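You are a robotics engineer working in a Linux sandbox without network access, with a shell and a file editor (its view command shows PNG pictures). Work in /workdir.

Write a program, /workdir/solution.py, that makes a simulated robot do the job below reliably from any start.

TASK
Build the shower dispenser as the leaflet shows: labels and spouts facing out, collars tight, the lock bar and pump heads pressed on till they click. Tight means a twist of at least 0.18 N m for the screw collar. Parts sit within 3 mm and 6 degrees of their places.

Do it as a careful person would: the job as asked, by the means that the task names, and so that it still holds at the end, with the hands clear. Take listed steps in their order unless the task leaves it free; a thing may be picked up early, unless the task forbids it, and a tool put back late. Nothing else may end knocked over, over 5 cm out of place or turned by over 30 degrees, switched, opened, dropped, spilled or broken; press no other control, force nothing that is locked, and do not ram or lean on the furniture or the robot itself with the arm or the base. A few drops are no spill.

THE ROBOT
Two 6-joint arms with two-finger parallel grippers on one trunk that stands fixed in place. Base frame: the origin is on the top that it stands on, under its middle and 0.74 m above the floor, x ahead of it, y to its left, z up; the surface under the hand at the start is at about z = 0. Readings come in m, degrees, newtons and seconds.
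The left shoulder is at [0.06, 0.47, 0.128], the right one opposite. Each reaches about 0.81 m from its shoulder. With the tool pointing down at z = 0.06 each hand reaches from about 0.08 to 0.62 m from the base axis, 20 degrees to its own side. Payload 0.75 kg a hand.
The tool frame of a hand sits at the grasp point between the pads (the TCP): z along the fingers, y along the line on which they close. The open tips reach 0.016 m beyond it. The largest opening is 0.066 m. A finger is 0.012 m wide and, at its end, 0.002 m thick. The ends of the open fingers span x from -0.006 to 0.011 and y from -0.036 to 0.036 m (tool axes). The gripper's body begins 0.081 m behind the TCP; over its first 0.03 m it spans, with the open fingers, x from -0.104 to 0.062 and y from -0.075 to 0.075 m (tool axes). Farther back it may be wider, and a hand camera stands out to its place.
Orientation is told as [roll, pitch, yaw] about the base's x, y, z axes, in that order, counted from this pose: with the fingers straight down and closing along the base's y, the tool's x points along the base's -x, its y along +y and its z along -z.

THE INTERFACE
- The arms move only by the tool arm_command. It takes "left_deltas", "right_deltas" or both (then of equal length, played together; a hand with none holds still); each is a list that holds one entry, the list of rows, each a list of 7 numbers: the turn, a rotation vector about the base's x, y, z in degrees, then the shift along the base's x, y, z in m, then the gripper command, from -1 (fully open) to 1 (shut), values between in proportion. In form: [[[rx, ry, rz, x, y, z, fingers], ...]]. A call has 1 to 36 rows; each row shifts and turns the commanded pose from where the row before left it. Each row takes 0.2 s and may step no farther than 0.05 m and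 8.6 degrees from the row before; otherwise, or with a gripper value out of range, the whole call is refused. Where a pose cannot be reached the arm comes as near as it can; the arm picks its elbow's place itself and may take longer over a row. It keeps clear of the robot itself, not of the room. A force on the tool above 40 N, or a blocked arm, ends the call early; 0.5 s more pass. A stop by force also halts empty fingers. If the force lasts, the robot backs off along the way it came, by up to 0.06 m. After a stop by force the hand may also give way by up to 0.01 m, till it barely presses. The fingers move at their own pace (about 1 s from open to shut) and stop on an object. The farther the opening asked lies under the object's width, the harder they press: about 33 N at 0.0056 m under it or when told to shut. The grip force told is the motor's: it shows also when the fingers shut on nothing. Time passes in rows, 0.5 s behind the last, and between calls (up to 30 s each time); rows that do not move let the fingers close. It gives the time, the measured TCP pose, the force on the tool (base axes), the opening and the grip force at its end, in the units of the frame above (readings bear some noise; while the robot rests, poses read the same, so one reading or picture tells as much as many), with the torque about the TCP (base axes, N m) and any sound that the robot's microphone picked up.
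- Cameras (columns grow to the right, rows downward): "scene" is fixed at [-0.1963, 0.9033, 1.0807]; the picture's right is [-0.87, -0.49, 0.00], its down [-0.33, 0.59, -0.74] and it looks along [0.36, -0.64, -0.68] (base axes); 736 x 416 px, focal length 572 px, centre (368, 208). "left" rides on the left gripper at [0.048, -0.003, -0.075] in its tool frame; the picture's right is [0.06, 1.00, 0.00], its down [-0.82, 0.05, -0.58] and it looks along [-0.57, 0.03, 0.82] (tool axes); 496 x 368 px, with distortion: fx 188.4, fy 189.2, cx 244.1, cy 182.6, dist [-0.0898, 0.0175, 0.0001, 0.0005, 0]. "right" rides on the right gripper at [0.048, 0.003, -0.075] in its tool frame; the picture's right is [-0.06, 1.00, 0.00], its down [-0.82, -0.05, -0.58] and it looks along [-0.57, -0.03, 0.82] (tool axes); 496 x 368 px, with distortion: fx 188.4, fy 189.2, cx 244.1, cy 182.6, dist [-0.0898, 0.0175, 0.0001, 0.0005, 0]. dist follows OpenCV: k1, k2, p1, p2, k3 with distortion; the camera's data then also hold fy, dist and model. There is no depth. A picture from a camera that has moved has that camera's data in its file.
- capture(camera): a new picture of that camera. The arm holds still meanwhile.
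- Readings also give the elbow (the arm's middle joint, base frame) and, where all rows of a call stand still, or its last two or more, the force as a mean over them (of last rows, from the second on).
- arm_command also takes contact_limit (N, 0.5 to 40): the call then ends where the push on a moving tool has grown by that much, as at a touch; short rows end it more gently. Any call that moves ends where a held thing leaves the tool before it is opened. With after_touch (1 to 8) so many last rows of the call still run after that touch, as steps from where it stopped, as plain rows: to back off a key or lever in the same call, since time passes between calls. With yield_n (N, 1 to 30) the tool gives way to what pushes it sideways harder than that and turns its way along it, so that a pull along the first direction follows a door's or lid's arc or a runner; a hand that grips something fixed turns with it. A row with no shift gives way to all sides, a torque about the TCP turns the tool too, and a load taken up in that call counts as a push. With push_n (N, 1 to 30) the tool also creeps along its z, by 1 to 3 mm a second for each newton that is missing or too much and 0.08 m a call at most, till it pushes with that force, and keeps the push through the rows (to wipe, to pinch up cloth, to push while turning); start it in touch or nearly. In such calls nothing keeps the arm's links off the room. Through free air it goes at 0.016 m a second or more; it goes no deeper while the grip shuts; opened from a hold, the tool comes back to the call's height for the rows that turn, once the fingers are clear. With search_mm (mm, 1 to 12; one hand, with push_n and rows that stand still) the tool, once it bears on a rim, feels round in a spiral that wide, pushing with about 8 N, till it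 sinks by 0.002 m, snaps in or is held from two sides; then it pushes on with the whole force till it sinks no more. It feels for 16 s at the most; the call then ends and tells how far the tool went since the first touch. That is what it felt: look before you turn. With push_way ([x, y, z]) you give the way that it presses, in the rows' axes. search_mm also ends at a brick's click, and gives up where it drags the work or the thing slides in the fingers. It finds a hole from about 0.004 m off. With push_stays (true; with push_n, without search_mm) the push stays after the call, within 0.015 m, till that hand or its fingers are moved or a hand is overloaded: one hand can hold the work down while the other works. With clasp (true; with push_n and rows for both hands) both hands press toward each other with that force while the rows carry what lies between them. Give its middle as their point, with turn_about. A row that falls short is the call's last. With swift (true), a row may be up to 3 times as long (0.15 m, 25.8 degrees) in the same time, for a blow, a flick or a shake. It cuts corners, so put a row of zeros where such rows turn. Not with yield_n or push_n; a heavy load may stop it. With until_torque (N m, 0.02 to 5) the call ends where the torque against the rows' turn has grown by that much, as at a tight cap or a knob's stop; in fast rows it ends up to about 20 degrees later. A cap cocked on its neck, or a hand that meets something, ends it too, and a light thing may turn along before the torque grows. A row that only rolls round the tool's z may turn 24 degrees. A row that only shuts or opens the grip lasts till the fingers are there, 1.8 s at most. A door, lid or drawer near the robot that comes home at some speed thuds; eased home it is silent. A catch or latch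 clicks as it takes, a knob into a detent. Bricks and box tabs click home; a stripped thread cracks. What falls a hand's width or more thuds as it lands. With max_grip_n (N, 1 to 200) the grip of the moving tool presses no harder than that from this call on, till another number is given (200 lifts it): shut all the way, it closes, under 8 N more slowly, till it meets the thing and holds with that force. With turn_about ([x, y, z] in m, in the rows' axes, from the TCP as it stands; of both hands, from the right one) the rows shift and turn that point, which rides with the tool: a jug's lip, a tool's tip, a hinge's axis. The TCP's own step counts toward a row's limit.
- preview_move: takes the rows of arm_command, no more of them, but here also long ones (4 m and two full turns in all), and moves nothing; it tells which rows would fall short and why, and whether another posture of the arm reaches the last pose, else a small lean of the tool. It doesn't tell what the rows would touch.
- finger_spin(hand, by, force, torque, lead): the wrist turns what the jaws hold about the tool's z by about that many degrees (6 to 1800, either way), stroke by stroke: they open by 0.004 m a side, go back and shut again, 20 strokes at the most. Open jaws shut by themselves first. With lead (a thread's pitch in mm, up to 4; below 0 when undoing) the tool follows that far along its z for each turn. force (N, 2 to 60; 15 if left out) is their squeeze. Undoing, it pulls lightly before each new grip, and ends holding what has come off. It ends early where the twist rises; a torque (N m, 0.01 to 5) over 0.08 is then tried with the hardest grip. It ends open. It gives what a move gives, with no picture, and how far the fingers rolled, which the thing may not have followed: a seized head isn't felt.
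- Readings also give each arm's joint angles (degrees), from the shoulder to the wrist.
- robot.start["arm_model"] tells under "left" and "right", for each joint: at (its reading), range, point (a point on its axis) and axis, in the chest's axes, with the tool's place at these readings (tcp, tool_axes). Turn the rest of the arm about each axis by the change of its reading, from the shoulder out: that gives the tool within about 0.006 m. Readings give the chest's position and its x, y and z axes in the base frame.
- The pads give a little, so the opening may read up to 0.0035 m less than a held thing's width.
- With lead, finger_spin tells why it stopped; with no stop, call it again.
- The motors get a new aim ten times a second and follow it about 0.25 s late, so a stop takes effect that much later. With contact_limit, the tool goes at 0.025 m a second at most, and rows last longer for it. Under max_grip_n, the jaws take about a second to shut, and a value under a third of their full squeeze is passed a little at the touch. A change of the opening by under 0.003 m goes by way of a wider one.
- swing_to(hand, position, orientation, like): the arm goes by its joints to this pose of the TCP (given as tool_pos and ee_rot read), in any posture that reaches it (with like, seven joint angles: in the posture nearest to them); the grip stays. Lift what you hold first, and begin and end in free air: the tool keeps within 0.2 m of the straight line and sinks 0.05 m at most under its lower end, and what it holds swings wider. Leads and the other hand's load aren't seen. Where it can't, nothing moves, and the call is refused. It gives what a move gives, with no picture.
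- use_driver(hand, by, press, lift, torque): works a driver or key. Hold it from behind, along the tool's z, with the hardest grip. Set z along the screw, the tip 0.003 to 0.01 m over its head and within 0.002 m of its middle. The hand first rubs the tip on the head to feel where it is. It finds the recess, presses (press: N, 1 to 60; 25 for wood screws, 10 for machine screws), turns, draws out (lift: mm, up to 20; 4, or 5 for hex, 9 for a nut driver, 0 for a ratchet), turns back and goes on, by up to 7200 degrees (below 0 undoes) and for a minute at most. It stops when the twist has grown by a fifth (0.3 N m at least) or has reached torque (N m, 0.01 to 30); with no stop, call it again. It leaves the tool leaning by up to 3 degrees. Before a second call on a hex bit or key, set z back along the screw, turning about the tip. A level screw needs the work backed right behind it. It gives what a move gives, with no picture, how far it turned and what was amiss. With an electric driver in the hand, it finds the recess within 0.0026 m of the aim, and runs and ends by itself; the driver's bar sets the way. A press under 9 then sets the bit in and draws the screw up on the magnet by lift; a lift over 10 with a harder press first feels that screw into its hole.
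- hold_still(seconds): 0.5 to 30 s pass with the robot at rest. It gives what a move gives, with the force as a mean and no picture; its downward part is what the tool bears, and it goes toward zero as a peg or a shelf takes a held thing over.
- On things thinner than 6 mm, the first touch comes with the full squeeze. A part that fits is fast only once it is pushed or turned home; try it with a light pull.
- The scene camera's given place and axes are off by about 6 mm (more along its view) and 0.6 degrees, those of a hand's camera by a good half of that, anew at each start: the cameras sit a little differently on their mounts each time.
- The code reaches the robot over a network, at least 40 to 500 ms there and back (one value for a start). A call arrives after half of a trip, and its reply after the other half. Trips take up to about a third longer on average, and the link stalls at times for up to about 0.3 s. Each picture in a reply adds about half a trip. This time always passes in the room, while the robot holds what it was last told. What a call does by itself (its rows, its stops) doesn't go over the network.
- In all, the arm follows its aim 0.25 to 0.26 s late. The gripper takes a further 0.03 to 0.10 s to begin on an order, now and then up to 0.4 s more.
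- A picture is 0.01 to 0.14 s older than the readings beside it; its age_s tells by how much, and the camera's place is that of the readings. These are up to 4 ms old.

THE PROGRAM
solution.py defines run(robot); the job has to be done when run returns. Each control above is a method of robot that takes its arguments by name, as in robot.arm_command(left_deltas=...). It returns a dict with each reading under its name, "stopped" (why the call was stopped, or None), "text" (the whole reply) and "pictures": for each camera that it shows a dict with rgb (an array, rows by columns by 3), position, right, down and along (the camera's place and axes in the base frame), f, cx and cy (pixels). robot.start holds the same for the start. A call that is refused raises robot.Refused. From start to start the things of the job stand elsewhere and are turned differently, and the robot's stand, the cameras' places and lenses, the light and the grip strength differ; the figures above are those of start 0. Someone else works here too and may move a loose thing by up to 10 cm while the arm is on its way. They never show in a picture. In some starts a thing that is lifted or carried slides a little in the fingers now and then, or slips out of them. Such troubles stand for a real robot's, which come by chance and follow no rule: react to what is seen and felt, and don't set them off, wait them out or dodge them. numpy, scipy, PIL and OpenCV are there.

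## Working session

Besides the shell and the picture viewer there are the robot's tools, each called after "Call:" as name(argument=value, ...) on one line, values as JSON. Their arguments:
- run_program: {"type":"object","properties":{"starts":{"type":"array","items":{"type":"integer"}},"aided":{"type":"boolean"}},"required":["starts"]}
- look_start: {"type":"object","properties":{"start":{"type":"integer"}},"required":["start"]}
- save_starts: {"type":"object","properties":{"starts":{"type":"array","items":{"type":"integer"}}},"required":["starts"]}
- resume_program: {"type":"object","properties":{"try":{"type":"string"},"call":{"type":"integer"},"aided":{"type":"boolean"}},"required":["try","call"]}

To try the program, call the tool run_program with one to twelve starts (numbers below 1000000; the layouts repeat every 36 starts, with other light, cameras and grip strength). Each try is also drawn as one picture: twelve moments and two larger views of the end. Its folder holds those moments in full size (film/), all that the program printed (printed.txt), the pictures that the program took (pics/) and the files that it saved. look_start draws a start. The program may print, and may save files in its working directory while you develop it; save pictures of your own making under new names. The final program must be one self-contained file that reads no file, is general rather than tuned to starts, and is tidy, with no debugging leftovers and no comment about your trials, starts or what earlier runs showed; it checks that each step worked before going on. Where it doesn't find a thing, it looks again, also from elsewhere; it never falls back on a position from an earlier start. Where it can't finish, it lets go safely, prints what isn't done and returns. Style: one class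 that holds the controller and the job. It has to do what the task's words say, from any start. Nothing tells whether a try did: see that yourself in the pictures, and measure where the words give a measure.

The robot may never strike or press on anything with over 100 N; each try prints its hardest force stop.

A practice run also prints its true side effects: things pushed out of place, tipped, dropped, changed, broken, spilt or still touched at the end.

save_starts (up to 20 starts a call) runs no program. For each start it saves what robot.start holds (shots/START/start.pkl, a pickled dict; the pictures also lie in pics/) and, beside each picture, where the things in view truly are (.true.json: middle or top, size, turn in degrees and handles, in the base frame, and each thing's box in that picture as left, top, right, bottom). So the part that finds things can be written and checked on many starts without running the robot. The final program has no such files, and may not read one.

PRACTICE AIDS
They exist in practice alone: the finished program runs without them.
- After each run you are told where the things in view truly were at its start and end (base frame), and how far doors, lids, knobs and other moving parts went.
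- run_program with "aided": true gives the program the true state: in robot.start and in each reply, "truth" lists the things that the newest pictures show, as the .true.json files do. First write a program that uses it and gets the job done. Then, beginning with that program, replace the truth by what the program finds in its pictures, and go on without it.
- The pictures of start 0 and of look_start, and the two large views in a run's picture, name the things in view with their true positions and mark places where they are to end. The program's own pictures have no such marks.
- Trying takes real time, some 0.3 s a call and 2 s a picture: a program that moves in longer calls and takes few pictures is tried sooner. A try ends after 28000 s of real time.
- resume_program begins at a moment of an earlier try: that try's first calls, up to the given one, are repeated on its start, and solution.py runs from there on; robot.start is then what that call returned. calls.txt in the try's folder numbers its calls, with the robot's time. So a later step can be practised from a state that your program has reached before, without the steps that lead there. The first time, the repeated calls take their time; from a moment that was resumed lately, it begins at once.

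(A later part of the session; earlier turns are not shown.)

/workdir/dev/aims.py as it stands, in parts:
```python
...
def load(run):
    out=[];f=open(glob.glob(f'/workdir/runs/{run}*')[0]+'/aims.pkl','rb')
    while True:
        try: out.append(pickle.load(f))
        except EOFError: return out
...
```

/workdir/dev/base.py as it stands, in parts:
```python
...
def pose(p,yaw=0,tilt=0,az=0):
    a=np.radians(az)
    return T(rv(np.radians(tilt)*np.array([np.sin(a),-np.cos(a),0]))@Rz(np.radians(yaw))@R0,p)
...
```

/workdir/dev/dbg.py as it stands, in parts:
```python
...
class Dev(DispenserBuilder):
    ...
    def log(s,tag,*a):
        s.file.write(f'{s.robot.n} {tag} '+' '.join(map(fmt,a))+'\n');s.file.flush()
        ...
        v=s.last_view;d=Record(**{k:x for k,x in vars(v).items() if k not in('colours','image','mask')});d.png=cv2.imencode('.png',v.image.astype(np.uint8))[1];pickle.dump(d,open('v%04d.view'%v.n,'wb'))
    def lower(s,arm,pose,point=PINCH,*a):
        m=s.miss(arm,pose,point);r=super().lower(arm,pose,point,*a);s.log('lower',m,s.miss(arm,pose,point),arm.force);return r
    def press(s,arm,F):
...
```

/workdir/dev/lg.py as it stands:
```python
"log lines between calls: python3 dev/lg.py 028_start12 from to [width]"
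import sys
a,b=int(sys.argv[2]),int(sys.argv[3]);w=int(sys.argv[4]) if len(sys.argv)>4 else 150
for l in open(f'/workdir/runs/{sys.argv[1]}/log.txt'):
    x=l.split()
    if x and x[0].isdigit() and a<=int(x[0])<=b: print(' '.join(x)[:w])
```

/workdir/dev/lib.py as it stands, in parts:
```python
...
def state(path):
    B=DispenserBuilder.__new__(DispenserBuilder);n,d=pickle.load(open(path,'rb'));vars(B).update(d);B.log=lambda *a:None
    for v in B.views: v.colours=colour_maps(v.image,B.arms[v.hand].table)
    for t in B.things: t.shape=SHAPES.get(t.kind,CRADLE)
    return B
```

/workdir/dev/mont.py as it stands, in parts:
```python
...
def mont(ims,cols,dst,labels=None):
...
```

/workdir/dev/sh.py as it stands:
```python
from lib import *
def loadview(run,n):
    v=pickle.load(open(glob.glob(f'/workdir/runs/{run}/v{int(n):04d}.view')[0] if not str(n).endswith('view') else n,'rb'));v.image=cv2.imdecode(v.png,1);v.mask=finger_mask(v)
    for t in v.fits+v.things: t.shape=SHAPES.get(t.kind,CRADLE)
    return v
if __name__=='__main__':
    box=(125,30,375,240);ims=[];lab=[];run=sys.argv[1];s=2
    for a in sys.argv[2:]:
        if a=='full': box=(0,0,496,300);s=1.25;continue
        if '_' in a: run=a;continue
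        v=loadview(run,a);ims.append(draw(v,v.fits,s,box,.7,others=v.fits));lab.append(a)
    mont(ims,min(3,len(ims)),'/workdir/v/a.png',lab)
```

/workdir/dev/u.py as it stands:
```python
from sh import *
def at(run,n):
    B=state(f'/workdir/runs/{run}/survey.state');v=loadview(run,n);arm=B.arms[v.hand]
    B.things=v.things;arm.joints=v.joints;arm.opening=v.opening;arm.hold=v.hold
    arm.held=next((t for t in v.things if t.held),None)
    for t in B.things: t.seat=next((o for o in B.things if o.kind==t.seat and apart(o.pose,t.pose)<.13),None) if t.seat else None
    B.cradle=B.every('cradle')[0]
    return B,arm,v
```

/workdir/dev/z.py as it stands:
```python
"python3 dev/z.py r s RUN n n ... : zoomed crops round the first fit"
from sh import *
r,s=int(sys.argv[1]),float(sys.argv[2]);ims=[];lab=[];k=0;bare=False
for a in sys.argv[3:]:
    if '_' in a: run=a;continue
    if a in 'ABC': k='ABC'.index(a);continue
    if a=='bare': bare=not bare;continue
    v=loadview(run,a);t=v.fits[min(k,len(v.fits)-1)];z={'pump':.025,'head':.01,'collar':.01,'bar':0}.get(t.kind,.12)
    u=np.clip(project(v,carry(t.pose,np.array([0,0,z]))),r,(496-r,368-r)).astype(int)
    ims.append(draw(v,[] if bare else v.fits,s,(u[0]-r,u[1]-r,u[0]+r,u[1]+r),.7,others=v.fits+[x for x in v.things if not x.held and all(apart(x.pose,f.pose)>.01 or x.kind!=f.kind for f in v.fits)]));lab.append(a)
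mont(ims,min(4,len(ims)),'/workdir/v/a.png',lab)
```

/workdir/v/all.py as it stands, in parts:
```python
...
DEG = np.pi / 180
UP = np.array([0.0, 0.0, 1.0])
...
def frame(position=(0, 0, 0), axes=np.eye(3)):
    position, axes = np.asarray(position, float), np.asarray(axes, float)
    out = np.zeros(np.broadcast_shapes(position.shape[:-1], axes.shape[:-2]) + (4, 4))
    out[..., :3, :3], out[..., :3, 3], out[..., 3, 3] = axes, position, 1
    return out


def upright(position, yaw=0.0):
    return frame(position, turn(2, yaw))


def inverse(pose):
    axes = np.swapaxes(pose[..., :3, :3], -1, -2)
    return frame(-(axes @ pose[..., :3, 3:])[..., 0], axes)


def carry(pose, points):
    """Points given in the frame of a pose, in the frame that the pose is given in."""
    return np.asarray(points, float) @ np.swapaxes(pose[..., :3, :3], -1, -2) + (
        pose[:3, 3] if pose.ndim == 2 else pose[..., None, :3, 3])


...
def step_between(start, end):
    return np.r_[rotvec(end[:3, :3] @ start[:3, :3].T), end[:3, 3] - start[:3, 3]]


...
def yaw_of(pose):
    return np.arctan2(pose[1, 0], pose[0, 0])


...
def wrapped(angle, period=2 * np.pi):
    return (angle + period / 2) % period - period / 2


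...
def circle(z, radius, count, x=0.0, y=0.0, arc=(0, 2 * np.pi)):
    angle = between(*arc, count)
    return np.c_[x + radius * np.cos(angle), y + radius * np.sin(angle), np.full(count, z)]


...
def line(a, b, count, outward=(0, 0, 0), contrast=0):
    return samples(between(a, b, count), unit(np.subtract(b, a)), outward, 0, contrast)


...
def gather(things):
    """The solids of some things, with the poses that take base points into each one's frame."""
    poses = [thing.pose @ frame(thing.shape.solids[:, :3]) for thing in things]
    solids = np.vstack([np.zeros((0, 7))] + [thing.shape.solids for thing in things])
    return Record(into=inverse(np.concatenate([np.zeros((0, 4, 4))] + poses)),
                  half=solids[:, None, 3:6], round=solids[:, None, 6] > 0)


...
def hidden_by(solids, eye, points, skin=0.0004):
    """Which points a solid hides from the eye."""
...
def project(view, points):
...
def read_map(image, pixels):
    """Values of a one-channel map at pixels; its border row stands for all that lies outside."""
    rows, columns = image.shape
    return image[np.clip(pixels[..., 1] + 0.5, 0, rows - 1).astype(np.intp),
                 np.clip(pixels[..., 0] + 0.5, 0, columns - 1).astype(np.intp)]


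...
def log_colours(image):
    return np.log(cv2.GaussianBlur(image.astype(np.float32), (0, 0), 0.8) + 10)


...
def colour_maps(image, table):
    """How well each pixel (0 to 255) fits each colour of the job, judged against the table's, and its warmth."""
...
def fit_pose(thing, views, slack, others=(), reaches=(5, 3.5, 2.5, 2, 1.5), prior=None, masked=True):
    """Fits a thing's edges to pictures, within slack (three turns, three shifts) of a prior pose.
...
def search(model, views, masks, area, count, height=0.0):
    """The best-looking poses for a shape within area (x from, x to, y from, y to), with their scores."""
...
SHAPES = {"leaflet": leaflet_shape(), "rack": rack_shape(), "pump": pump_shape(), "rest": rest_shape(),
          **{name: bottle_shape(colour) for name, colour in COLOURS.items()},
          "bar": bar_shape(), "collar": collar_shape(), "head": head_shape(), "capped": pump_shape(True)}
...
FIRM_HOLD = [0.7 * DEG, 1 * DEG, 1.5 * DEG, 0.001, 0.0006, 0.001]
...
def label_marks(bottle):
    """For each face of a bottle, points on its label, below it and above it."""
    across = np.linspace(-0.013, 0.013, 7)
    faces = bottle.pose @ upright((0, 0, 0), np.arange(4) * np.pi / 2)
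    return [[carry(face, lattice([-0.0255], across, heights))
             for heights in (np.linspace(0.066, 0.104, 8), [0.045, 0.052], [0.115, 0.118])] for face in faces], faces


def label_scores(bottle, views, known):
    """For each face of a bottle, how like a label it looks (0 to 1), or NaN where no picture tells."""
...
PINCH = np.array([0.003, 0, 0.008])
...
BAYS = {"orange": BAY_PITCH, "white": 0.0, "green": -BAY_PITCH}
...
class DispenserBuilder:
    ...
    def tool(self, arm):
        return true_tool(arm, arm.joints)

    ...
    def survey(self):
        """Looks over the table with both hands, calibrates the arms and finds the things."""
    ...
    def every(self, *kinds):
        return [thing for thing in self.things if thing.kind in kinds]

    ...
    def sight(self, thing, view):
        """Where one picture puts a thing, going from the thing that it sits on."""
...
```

```bash
cd /workdir/dev; sed -i 's/def lower(s,arm,pose,point=PINCH,\*a):/def lower(s,arm,pose,point=PINCH,*a,**k):/; s/r=super().lower(arm,pose,point,\*a)/r=super().lower(arm,pose,point,*a,**k)/' dbg.py; grep -H "SETBACK\|grew by the amount\|push" ../runs/031_start*/log.txt | grep -v torque | sed 's/.log.txt:/ /;s/.*runs.//' | cut -c1-170; python3 lg.py 031_start21 60 260 130 | grep -v "lower\|reach_for\|shut"
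```

```text
031_start21 129 SETBACK the white bottle's label does not face out 262.3
031_start21 164 SETBACK the white bottle's label does not face out 322.0
031_start21 211 SETBACK the white bottle's label was not found 407.9
031_start21 643 SETBACK the collar is not where it was 1206.1
031_start23 194 SETBACK the green does not go into its place 351.4
031_start30 563 SETBACK the collar is not where it was 917.7
031_start30 684 SETBACK the fingers came off the collar 1131.1
031_start35 112 SETBACK the white slipped out of the fingers 224.7
60 add cradle [249.8 49.1 0. ] 0 0 m1.00/0
60 add leaflet [587.4 46.1 0.2] 2 0 m0.95/256
60 add rack [ 346. -240.7 -0.1] 0 0 m0.83/293
60 add pump [ 346.3 -300.4 136.4] 0 0 m0.82/346 T [0.345, -0.3, 0.094] y-90 t0 z0.011
60 add pump [ 346. -240.6 136.3] 0 0 m0.81/477 T [0.345, -0.24, 0.094] y-90 t0 z0.011
60 add pump [ 345.7 -180.6 136.3] 0 0 m0.80/466 T [0.345, -0.18, 0.094] y-90 t0 z0.011
60 add orange [82.6 72.6 0.1] 42 0 m0.87/446 T [0.083, 0.074, 0.071] y41 t0 z0.0
60 add green [275.9 365.3 0.2] 5 0 m0.84/303 T [0.277, 0.366, 0.071] y95 t0 z0.0
60 add white [116.8 264.4 0. ] 10 0 m0.74/382 T [0.118, 0.265, 0.071] y-81 t0 z0.0
60 add bar [376.3 271.4 -0.1] 8 0 m0.96/938 T [0.377, 0.272, 0.003] y97 t0 z0.0
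60 add rest [189.5 471.2 -0.2] -180 0 m0.79/228
60 add collar [399.8 61.8 -0.4] 0 0 m0.97/474 T [0.4, 0.062, 0.009] y4 t0 z0.0
60 add collar [ 254.6 -373.8 -0. ] 0 0 m0.98/459 T [0.253, -0.373, 0.009] y-81 t0 z0.0
60 add head [166.1 -12.8 0.3] -102 0 m0.82/480 T [0.104, -0.16, 0.011] y60 t0 z0.0
60 add head [ 93.5 -155. 0. ] 150 0 m0.90/383 T [0.104, -0.16, 0.011] y60 t0 z0.0
60 add head [ 17.8 -285.2 0.4] 97 0 m0.88/247 T [0.019, -0.296, 0.011] y8 t0 z0.0
60 saved survey t 112 cpu 72 MB 375
60 MOVE orange left 0.4 l10 y150 z134.5 l10 y150 z134.5 t 112
71 held orange m0.90/66 [ 0. -0.1 -0.1] [0.3 0. 0.4] T [0.083, 0.075, 0.1] y41 t0 z0.03 30.0
74 held orange m0.89/66 [-0.1 -0. -0.2] [-0.1 -0.3 -0. ] T [0.248, 0.119, 0.131] y-90 t0 z0.061 61.1
74 sight/approach cradle m0.86/125 [-0. -0.1 0.1] [0.1 0.1 0.7] 0.7
76 held orange m0.91/66 [-0. -0. 0.] [0. 0. 0.1] T [0.249, 0.119, 0.13] y-90 t0 z0.06 60.3
85 held orange m0.91/66 [-0. 0.1 -0. ] [-0.1 -0. 0.1] T [0.25, 0.119, 0.1] y-90 t1 z0.029 29.6
88 feel orange True 0 (1.4 1.3) [1.1 0.9 1.3]
92 sight/confirm orange m0.90/75 [-0.1 -0.2 -0. ] [1. 0.1 0.8] T [0.251, 0.119, 0.079] y-90 t0 z0.008 7.8
92 look_at face
95 look_at face
98 MOVE white left 0.2 l10 y285 z134.5 l10 y285 z134.5 t 212
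108 held white m0.80/50 [-0. 0.1 -0.1] [-0.2 -0.2 0.3] T [0.118, 0.266, 0.103] y-81 t0 z0.032 33.0
112 held white m0.74/48 [-0.1 0.2 0.7] [-0.7 -0. 0.4] T [0.253, 0.049, 0.131] y-89 t0 z0.061 61.7
112 sight/approach cradle m0.92/54 [-0. -0.1 -0.1] [-0. 0.4 0.5] 0.5
114 held white m0.82/49 [-0.1 -0.1 -0.1] [ 0.4 -0.2 -0.1] T [0.252, 0.05, 0.128] y-91 t1 z0.057 57.9
120 held white m0.75/48 [0.3 0.5 0.7] [-1.4 0.7 0. ] T [0.251, 0.05, 0.101] y-90 t1 z0.03 31.6
125 feel white True 0 (1.9 1.6) [-1.8 0.3 1.6]
129 sight/confirm white m0.77/60 [0.4 0.4 1.5] [-0.2 -0.1 0.6] T [0.251, 0.049, 0.079] y-90 t0 z0.008 7.6
129 SETBACK the white bottle's label does not face out 262.3
132 MOVE white left 0.3 l10 y345 z134.5 l10 y345 z134.5 t 267
142 held white m0.89/50 [ 0.1 0.1 -0.1] [-0.1 0.5 0.1] T [0.251, 0.049, 0.131] y-91 t0 z0.061 61.4
145 held white m0.82/50 [-0.1 0.2 0.2] [-0.3 -0. -0.1] T [0.25, 0.049, 0.132] y0 t0 z0.061 61.3
145 sight/approach cradle m0.97/176 [ 0. -0.1 0.1] [-0.1 -0. -0.3] -0.3
147 held white m0.80/50 [-0. 0. 0.] [ 0. 0. -0.] T [0.251, 0.05, 0.129] y0 t0 z0.058 58.8
152 held white m0.80/50 [-0. 0.2 0.5] [-0.4 0. -0.1] T [0.25, 0.049, 0.104] y0 t1 z0.033 33.4
157 feel white True 0 (2.1 1.8) [-1.9 1. 1.8]
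161 sight/confirm white m0.90/60 [ 0. 0.1 -0.3] [ 0.3 -0.3 0.5] T [0.251, 0.05, 0.079] y0 t0 z0.008 7.5
161 look_at face
164 SETBACK the white bottle's label does not face out 322.0
167 MOVE white left 0.3 l10 y255 z134.5 l10 y255 z134.5 t 326
178 held white m0.80/51 [0.3 0.2 0.1] [-0.5 1. 0.4] T [0.25, 0.049, 0.131] y0 t1 z0.06 60.7
181 held white m0.86/51 [-0.1 -0. -0.1] [ 0. -0.1 0.2] T [0.253, 0.051, 0.132] y-90 t1 z0.061 61.9
181 sight/approach cradle m0.82/56 [ 0. -0.1 -0.1] [0.5 0.3 0.1] 0.1
183 held white m0.86/51 [-0. -0. 0.] [0. 0. 0.] T [0.252, 0.051, 0.127] y-90 t0 z0.056 57.0
192 held white m0.80/51 [-0.1 0. -0.2] [-0.1 -0.3 -0. ] T [0.251, 0.05, 0.104] y-90 t1 z0.033 33.8
197 feel white True 0 (1.5 1.7) [-0.8 -1.3 1.7]
201 sight/confirm white m0.84/60 [ 0.2 -0. -0.9] [1.3 0.2 0.5] T [0.251, 0.05, 0.079] y-90 t0 z0.008 7.5
201 look_at face
204 look_at face
207 look_at face
209 look_at face
211 SETBACK the white bottle's label was not found 407.9
214 look_at seek
216 add white [250.8 49.1 7.9] 0 0 m0.88/65 T [0.251, 0.05, 0.079] y-90 t0 z0.008
216 look_at face
219 look_at face
222 look_at face
224 MOVE green left 0.3 l10 y225 z134.5 l10 y225 z134.5 t 439
235 held green m0.77/54 [-0.1 -0.2 0.2] [1.2 0.8 0.8] T [0.277, 0.365, 0.102] y95 t0 z0.031 31.7
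242 held green m0.77/55 [-0. -0. -0.1] [ 0.1 -0. 0.1] T [0.25, -0.019, 0.132] y-90 t1 z0.061 62.0
242 sight/approach cradle m0.82/51 [ 0. -0. -0.1] [ 0.3 -0.3 0.5] 0.5
244 held green m0.82/55 [0. 0. 0.1] [-0.1 0. -0. ] T [0.249, -0.019, 0.127] y-90 t0 z0.056 56.3
250 held green m0.80/56 [-0.1 0.1 0.2] [-0.2 -0.2 0. ] T [0.25, -0.019, 0.103] y-90 t1 z0.032 32.6
254 feel green True 0 (0.7 1.0) [-0.5 -0.6 1. ]
258 sight/confirm green m0.79/70 [ 0.2 0. -0. ] [ 0.5 -1.2 0.3] T [0.251, -0.019, 0.079] y-90 t0 z0.008 7.3
258 look_at face
```

```bash
cd /workdir/dev; python3 lg.py 031_start23 135 200 150
```

```text
135 lower (2.4 8.5) (0.8 2.5) [ 0.9 -1.4 13.3]
135 feel white True 0 (0.8 1.5) [-0. 0.8 1.5]
139 sight/confirm white m0.76/60 [-0.1 -0. -0.8] [ 0.5 -0.4 0.9] T [0.251, -0.15, 0.079] y-91 t0 z0.008 7.9
139 look_at face
142 look_at face
144 look_at face
147 MOVE green right 0.2 l10 y30 z134.5 l10 y30 z134.5 t 282
149 sight/reach_for green m0.83/80 [ 0.1 -0.1 0.6] [-0.1 0.3 0.1] T [0.338, -0.114, 0.071] y-37 t0 z0.0 0.2
151 sight/reach_for green m0.70/80 [0. 0. 0.7] [ 0.3 -0.3 0.5] T [0.338, -0.114, 0.071] y-37 t0 z0.0 0.7
154 lower (1.4 7.9) (1.0 -1.7) [2.2 1.1 4.9]
155 shut 25.9 33.0
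157 held green m0.74/66 [-0. 0.1 -0.5] [0.1 0.1 0.3] T [0.34, -0.113, 0.1] y-37 t0 z0.029 29.9
161 held green m0.80/67 [-0.1 2.3 1.1] [-7.1 -0.9 1.9] T [0.252, -0.219, 0.131] y-91 t0 z0.06 62.9
161 sight/approach cradle m0.98/127 [0. 0. 0.1] [-0.2 0. -0.2] -0.2
163 held green m0.72/66 [0.2 0.2 0.2] [-0.7 0.4 0.2] T [0.257, -0.216, 0.126] y-92 t2 z0.054 57.8
170 lower (1.4 19.7) (1.6 14.3) [-1.3 -0.2 11. ]
174 held green m0.73/66 [ 0.3 -0.4 -0.7] [ 0.1 0.6 -1.9] T [0.246, -0.221, 0.13] y-92 t2 z0.058 59.9
174 sight/approach cradle m0.99/116 [ 0. -0.1 0.1] [-0.2 0. 0. ] 0.0
176 held green m0.69/64 [-0. 0.5 -1.3] [-0.7 0. 2.5] T [0.256, -0.216, 0.128] y-92 t2 z0.057 60.6
179 lower (0.6 17.9) (3.2 14.6) [-1.8 -2.4 18. ]
183 held green m0.79/66 [-0.8 1.9 2.2] [-4.6 -2.1 0.2] T [0.248, -0.224, 0.13] y-90 t2 z0.058 62.4
183 sight/approach cradle m1.00/108 [ 0. -0.1 0.1] [-0. 0.2 -0.1] -0.1
185 held green m0.70/63 [ 0.3 -0.1 -0.2] [ 0.4 0.6 -0. ] T [0.258, -0.215, 0.127] y-92 t4 z0.055 59.6
192 lower (0.4 18.4) (2.7 14.4) [-1. 0.5 12.4]
194 SETBACK the green does not go into its place 351.4
198 held green m0.58/64 [ 0.8 2.8 -11.6] [-7.9 2.6 -1.1] T [0.162, -0.223, 0.111] y56 t3 z0.039 42.4
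```

```bash
cd /workdir/dev; python3 z.py 110 1.45 031_start23 157 161 163 183 bare 157 161 163 198
```

```text
(no output)
```

View /workdir/v/a.png

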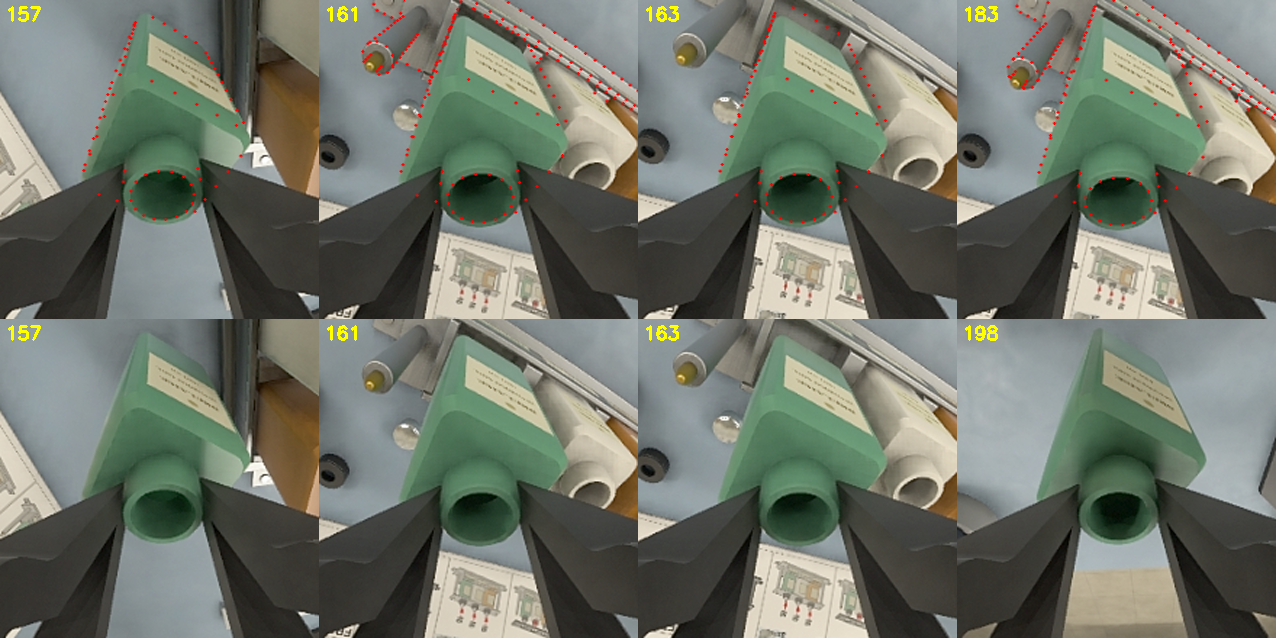

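```bash
cd /workdir/dev; cat > t1.py <<'E'
from u import *
np.set_printoptions(precision=1)
B,arm,v0=at('031_start23',157);hold=inverse(v0.tool)@v0.fits[0].pose
for n in (157,161,163,174,183,198):
    view=loadview('031_start23',n);sh_=SHAPES['green'];pinch=view.tool@frame(PINCH)
    lever=np.kron(np.eye(2),pinch[:3,:3]);lever[3:,:3]=np.cross(pinch[:3,:3].T,(view.tool@hold)[:3,3]-pinch[:3,3]).T
    o=[]
    for R in ((1.5,1.5),(2.5,2,1.5,1.5),(7,5,3.5,2.5,2,1.5,1.5)):
        f=fit_pose(Record(shape=sh_,pose=view.tool@hold),[view],lever*np.square(FIRM_HOLD)@lever.T,reaches=R)
        d=step_between(view.tool@hold,f.pose);o.append('m%.2f p%.0f %s %s'%(f.match,f.proof,d[:3]/DEG,d[3:]*1e3))
    print(n,*o,sep=' | ')
E
python3 t1.py; cat sh.py | head -40
```

```text
157 | m0.73 p25 [ 0.  -0.  -0.1] [-0.  -0.   0.1] | m0.73 p25 [ 0.  -0.  -0.1] [-0.   0.   0.1] | m0.72 p23 [ 0.  -0.  -0.1] [ 0.  -0.   0.1]
161 | m0.72 p23 [-0.   0.  -0.3] [-0.2 -0.1  0.1] | m0.72 p24 [-0.   0.  -0.2] [-0.3 -0.1  0.2] | m0.62 p12 [-0.   0.   0.3] [-0.3 -0.3  0.3]
163 | m0.75 p27 [-0.   0.  -0.2] [-0.2 -0.1  0.1] | m0.75 p27 [-0.   0.  -0.2] [-0.2 -0.1  0.1] | m0.71 p22 [-0.  -0.   0.4] [-0.1 -0.3  0.2]
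174 | m0.74 p25 [-0.   0.  -0.2] [-0.2 -0.1  0.1] | m0.74 p25 [-0.   0.  -0.2] [-0.2 -0.1  0.1] | m0.69 p20 [-0.1  0.   0.4] [-0.2 -0.3  0.1]
183 | m0.59 p10 [-0.3  0.1 -0.4] [-0.4 -0.7  0.1] | m0.69 p21 [-0.4  0.4 -0.3] [-1.1 -1.   0.1] | m0.69 p20 [-0.7  0.4  0.7] [-1.3 -1.7  0.4]
198 | m0.57 p7 [ 0.2 -0.1 -0.1] [0.2 0.4 0.2] | m0.62 p13 [ 0.3 -0.2 -0.5] [0.6 0.6 0.3] | m0.82 p36 [-0.1 -1.2 -0.7] [ 3.1 -0.2  0. ]
from lib import *
def loadview(run,n):
    v=pickle.load(open(glob.glob(f'/workdir/runs/{run}/v{int(n):04d}.view')[0] if not str(n).endswith('view') else n,'rb'));v.image=cv2.imdecode(v.png,1);v.mask=finger_mask(v)
    for t in v.fits+v.things: t.shape=SHAPES.get(t.kind,CRADLE)
    return v
if __name__=='__main__':
    box=(125,30,375,240);ims=[];lab=[];run=sys.argv[1];s=2
    for a in sys.argv[2:]:
        if a=='full': box=(0,0,496,300);s=1.25;continue
        if '_' in a: run=a;continue
        v=loadview(run,a);ims.append(draw(v,v.fits,s,box,.7,others=v.fits));lab.append(a)
    mont(ims,min(3,len(ims)),'/workdir/v/a.png',lab)
```

```bash
cd /workdir/dev; ls ../runs/031_start21/*.view | sed 's/.*v0*//;s/.view//' | awk '$1>125 && $1<226' | tr '\n' ' '; cat > t1.py <<'E'
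from u import *
np.set_printoptions(precision=2)
run='031_start21';ims=[];lab=[]
for n in (129,161,164,201,204,207,209,211,216,219,222,224):
    try: B,arm,v=at(run,n)
    except Exception as e: continue
    v.colours=colour_maps(v.image,v.table)
    b=B.every('white')
    b=b[0] if b else Record(kind='white',shape=SHAPES['white'],pose=upright((.2508,.0491,.0079)))
    if v.fits and v.fits[-1].kind=='white': b.pose=v.fits[-1].pose
    s=label_scores(b,[v],B.things);print(n,round(yaw_of(b.pose)/DEG),s)
    marks,faces=label_marks(b);im=cv2.resize(v.image,None,fx=2,fy=2,interpolation=cv2.INTER_CUBIC)
    for k in np.flatnonzero(np.isfinite(s)):
        for u in project(v,np.vstack(marks[k])): cv2.circle(im,tuple(((u+.5)*2).astype(int).tolist()),1,(255,0,0),-1)
    u=np.clip(project(v,carry(b.pose,.08*UP)),80,(416,288)).astype(int)*2
    ims.append(im[u[1]-160:u[1]+160,u[0]-160:u[0]+160]);lab.append(str(n))
mont(ims,4,'/workdir/v/a.png',lab)
E
python3 t1.py
```

```text
129 2 [ nan  nan  nan 0.66]
161 0 [ 0. nan nan nan]
164 0 [ nan 0.77 0.    nan]
201 -1 [ nan  nan  nan 0.54]
204 -1 [nan  0.  0. nan]
207 -1 [0.82  nan  nan  nan]
209 -1 [0.86  nan  nan  nan]
211 -1 [0.82  nan  nan 0.32]
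216 0 [nan nan nan nan]
219 0 [0.82 0.    nan  nan]
222 0 [nan nan nan nan]
224 0 [nan nan  0. nan]
```

View /workdir/v/a.png

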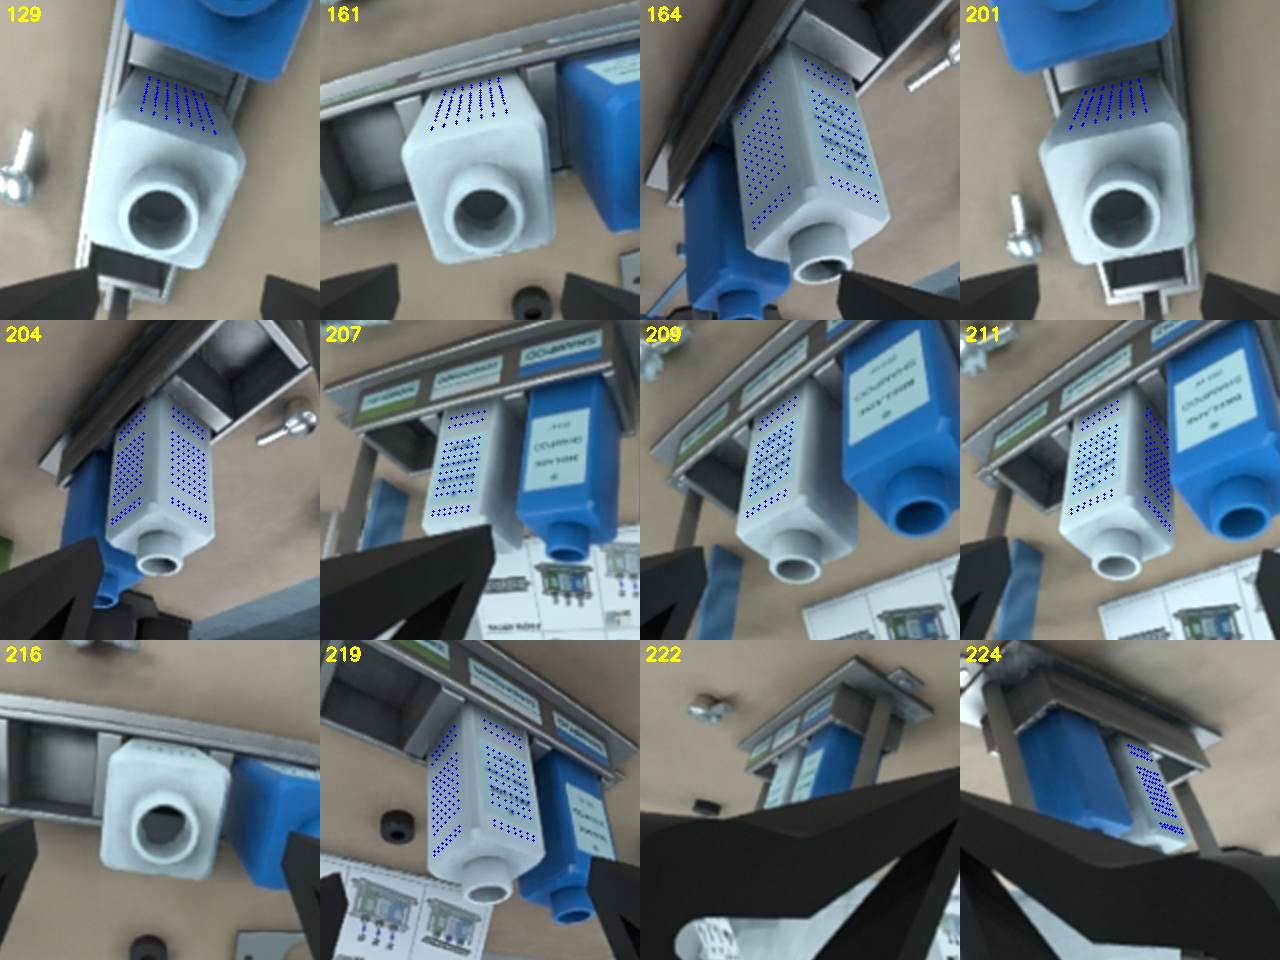

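```bash
cd /workdir/dev; cat > t1.py <<'E'
from u import *
import glob,re
R=[]
def feats(b,v,things,tyaw,tag):
    blockers=gather(things);L=log_colours(v.image)
    for k,(marks,face) in enumerate(zip(*label_marks(b))):
        pts=np.vstack(marks);sight=v.pose[:3,3]-marks[0].mean(0);size=-sight@face[:3,0]/(sight@sight)
        if size>.6 and read_map(v.mask,project(v,pts)).mean()<.1 and hidden_by(blockers,v.pose[:3,3],pts).mean()<.1:
            f=[]
            for m in (L[...,0]-L[...,1],L[...,1]-L[...,2],L[...,0]-L[...,2]):
                on,lo,hi=(float(np.median(read_map(m,project(v,o)))) for o in marks);f+=[on-lo,on-hi]
            R.append((b.kind,abs(wrapped(yaw_of(face)-(tyaw+90)*DEG))<.5,size,*f,tag))
for d in sorted(glob.glob('/workdir/runs/0[23][0178]_start*')):
    run=d.split('/')[-1]
    if run[:3] not in('027','028','030','031') or not os.path.exists(d+'/survey.state'): continue
    try: B=state(d+'/survey.state')
    except Exception as e: continue
    txt=open(d+'/log.txt').read()
    for b in B.every('white','orange','green'):
        m=re.search(r'add %s .* y(-?\d+) '%b.kind,txt)
        if m:
            for v in B.views: feats(b,v,B.things,int(m[1]),(run,'s'))
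    for f in sorted(glob.glob(d+'/*.view'))[:45]:
        v=loadview(run,f)
        if any(t.held for t in v.things): continue
        for b in v.things:
            if b.kind in BAYS:
                T=[x for x in v.truth if b.kind in x['name'] and np.linalg.norm(np.array(x['centre'][:2])-b.pose[:2,3])<.003]
                if T and abs(wrapped(yaw_of(b.pose)-T[0]['yaw']*DEG,np.pi/2))<.06: feats(b,v,v.things,T[0]['yaw'],(run,v.n))
pickle.dump(R,open('/tmp/lab.pkl','wb'));print(len(R))
E
python3 t1.py; cat > t3.py <<'E'
import pickle,numpy as np,cv2
R=pickle.load(open('/tmp/lab.pkl','rb'));ims=[]
for kind,s in (('white',1500),('orange',350),('green',500)):
    im=np.full((420,420,3),255,np.uint8);cv2.line(im,(0,210),(420,210),(0,0,0));cv2.line(im,(210,0),(210,420),(0,0,0))
    for r in R:
        if r[0]==kind: cv2.circle(im,(int(210+s*(r[3]+r[4])/2),int(210-s*(r[5]+r[6])/2)),2,(0,0,255) if r[1] else (255,0,0),-1)
    ims.append(im)
cv2.imwrite('/workdir/v/a.png',np.hstack(ims))
E
python3 t3.py
```

```text
1736
```

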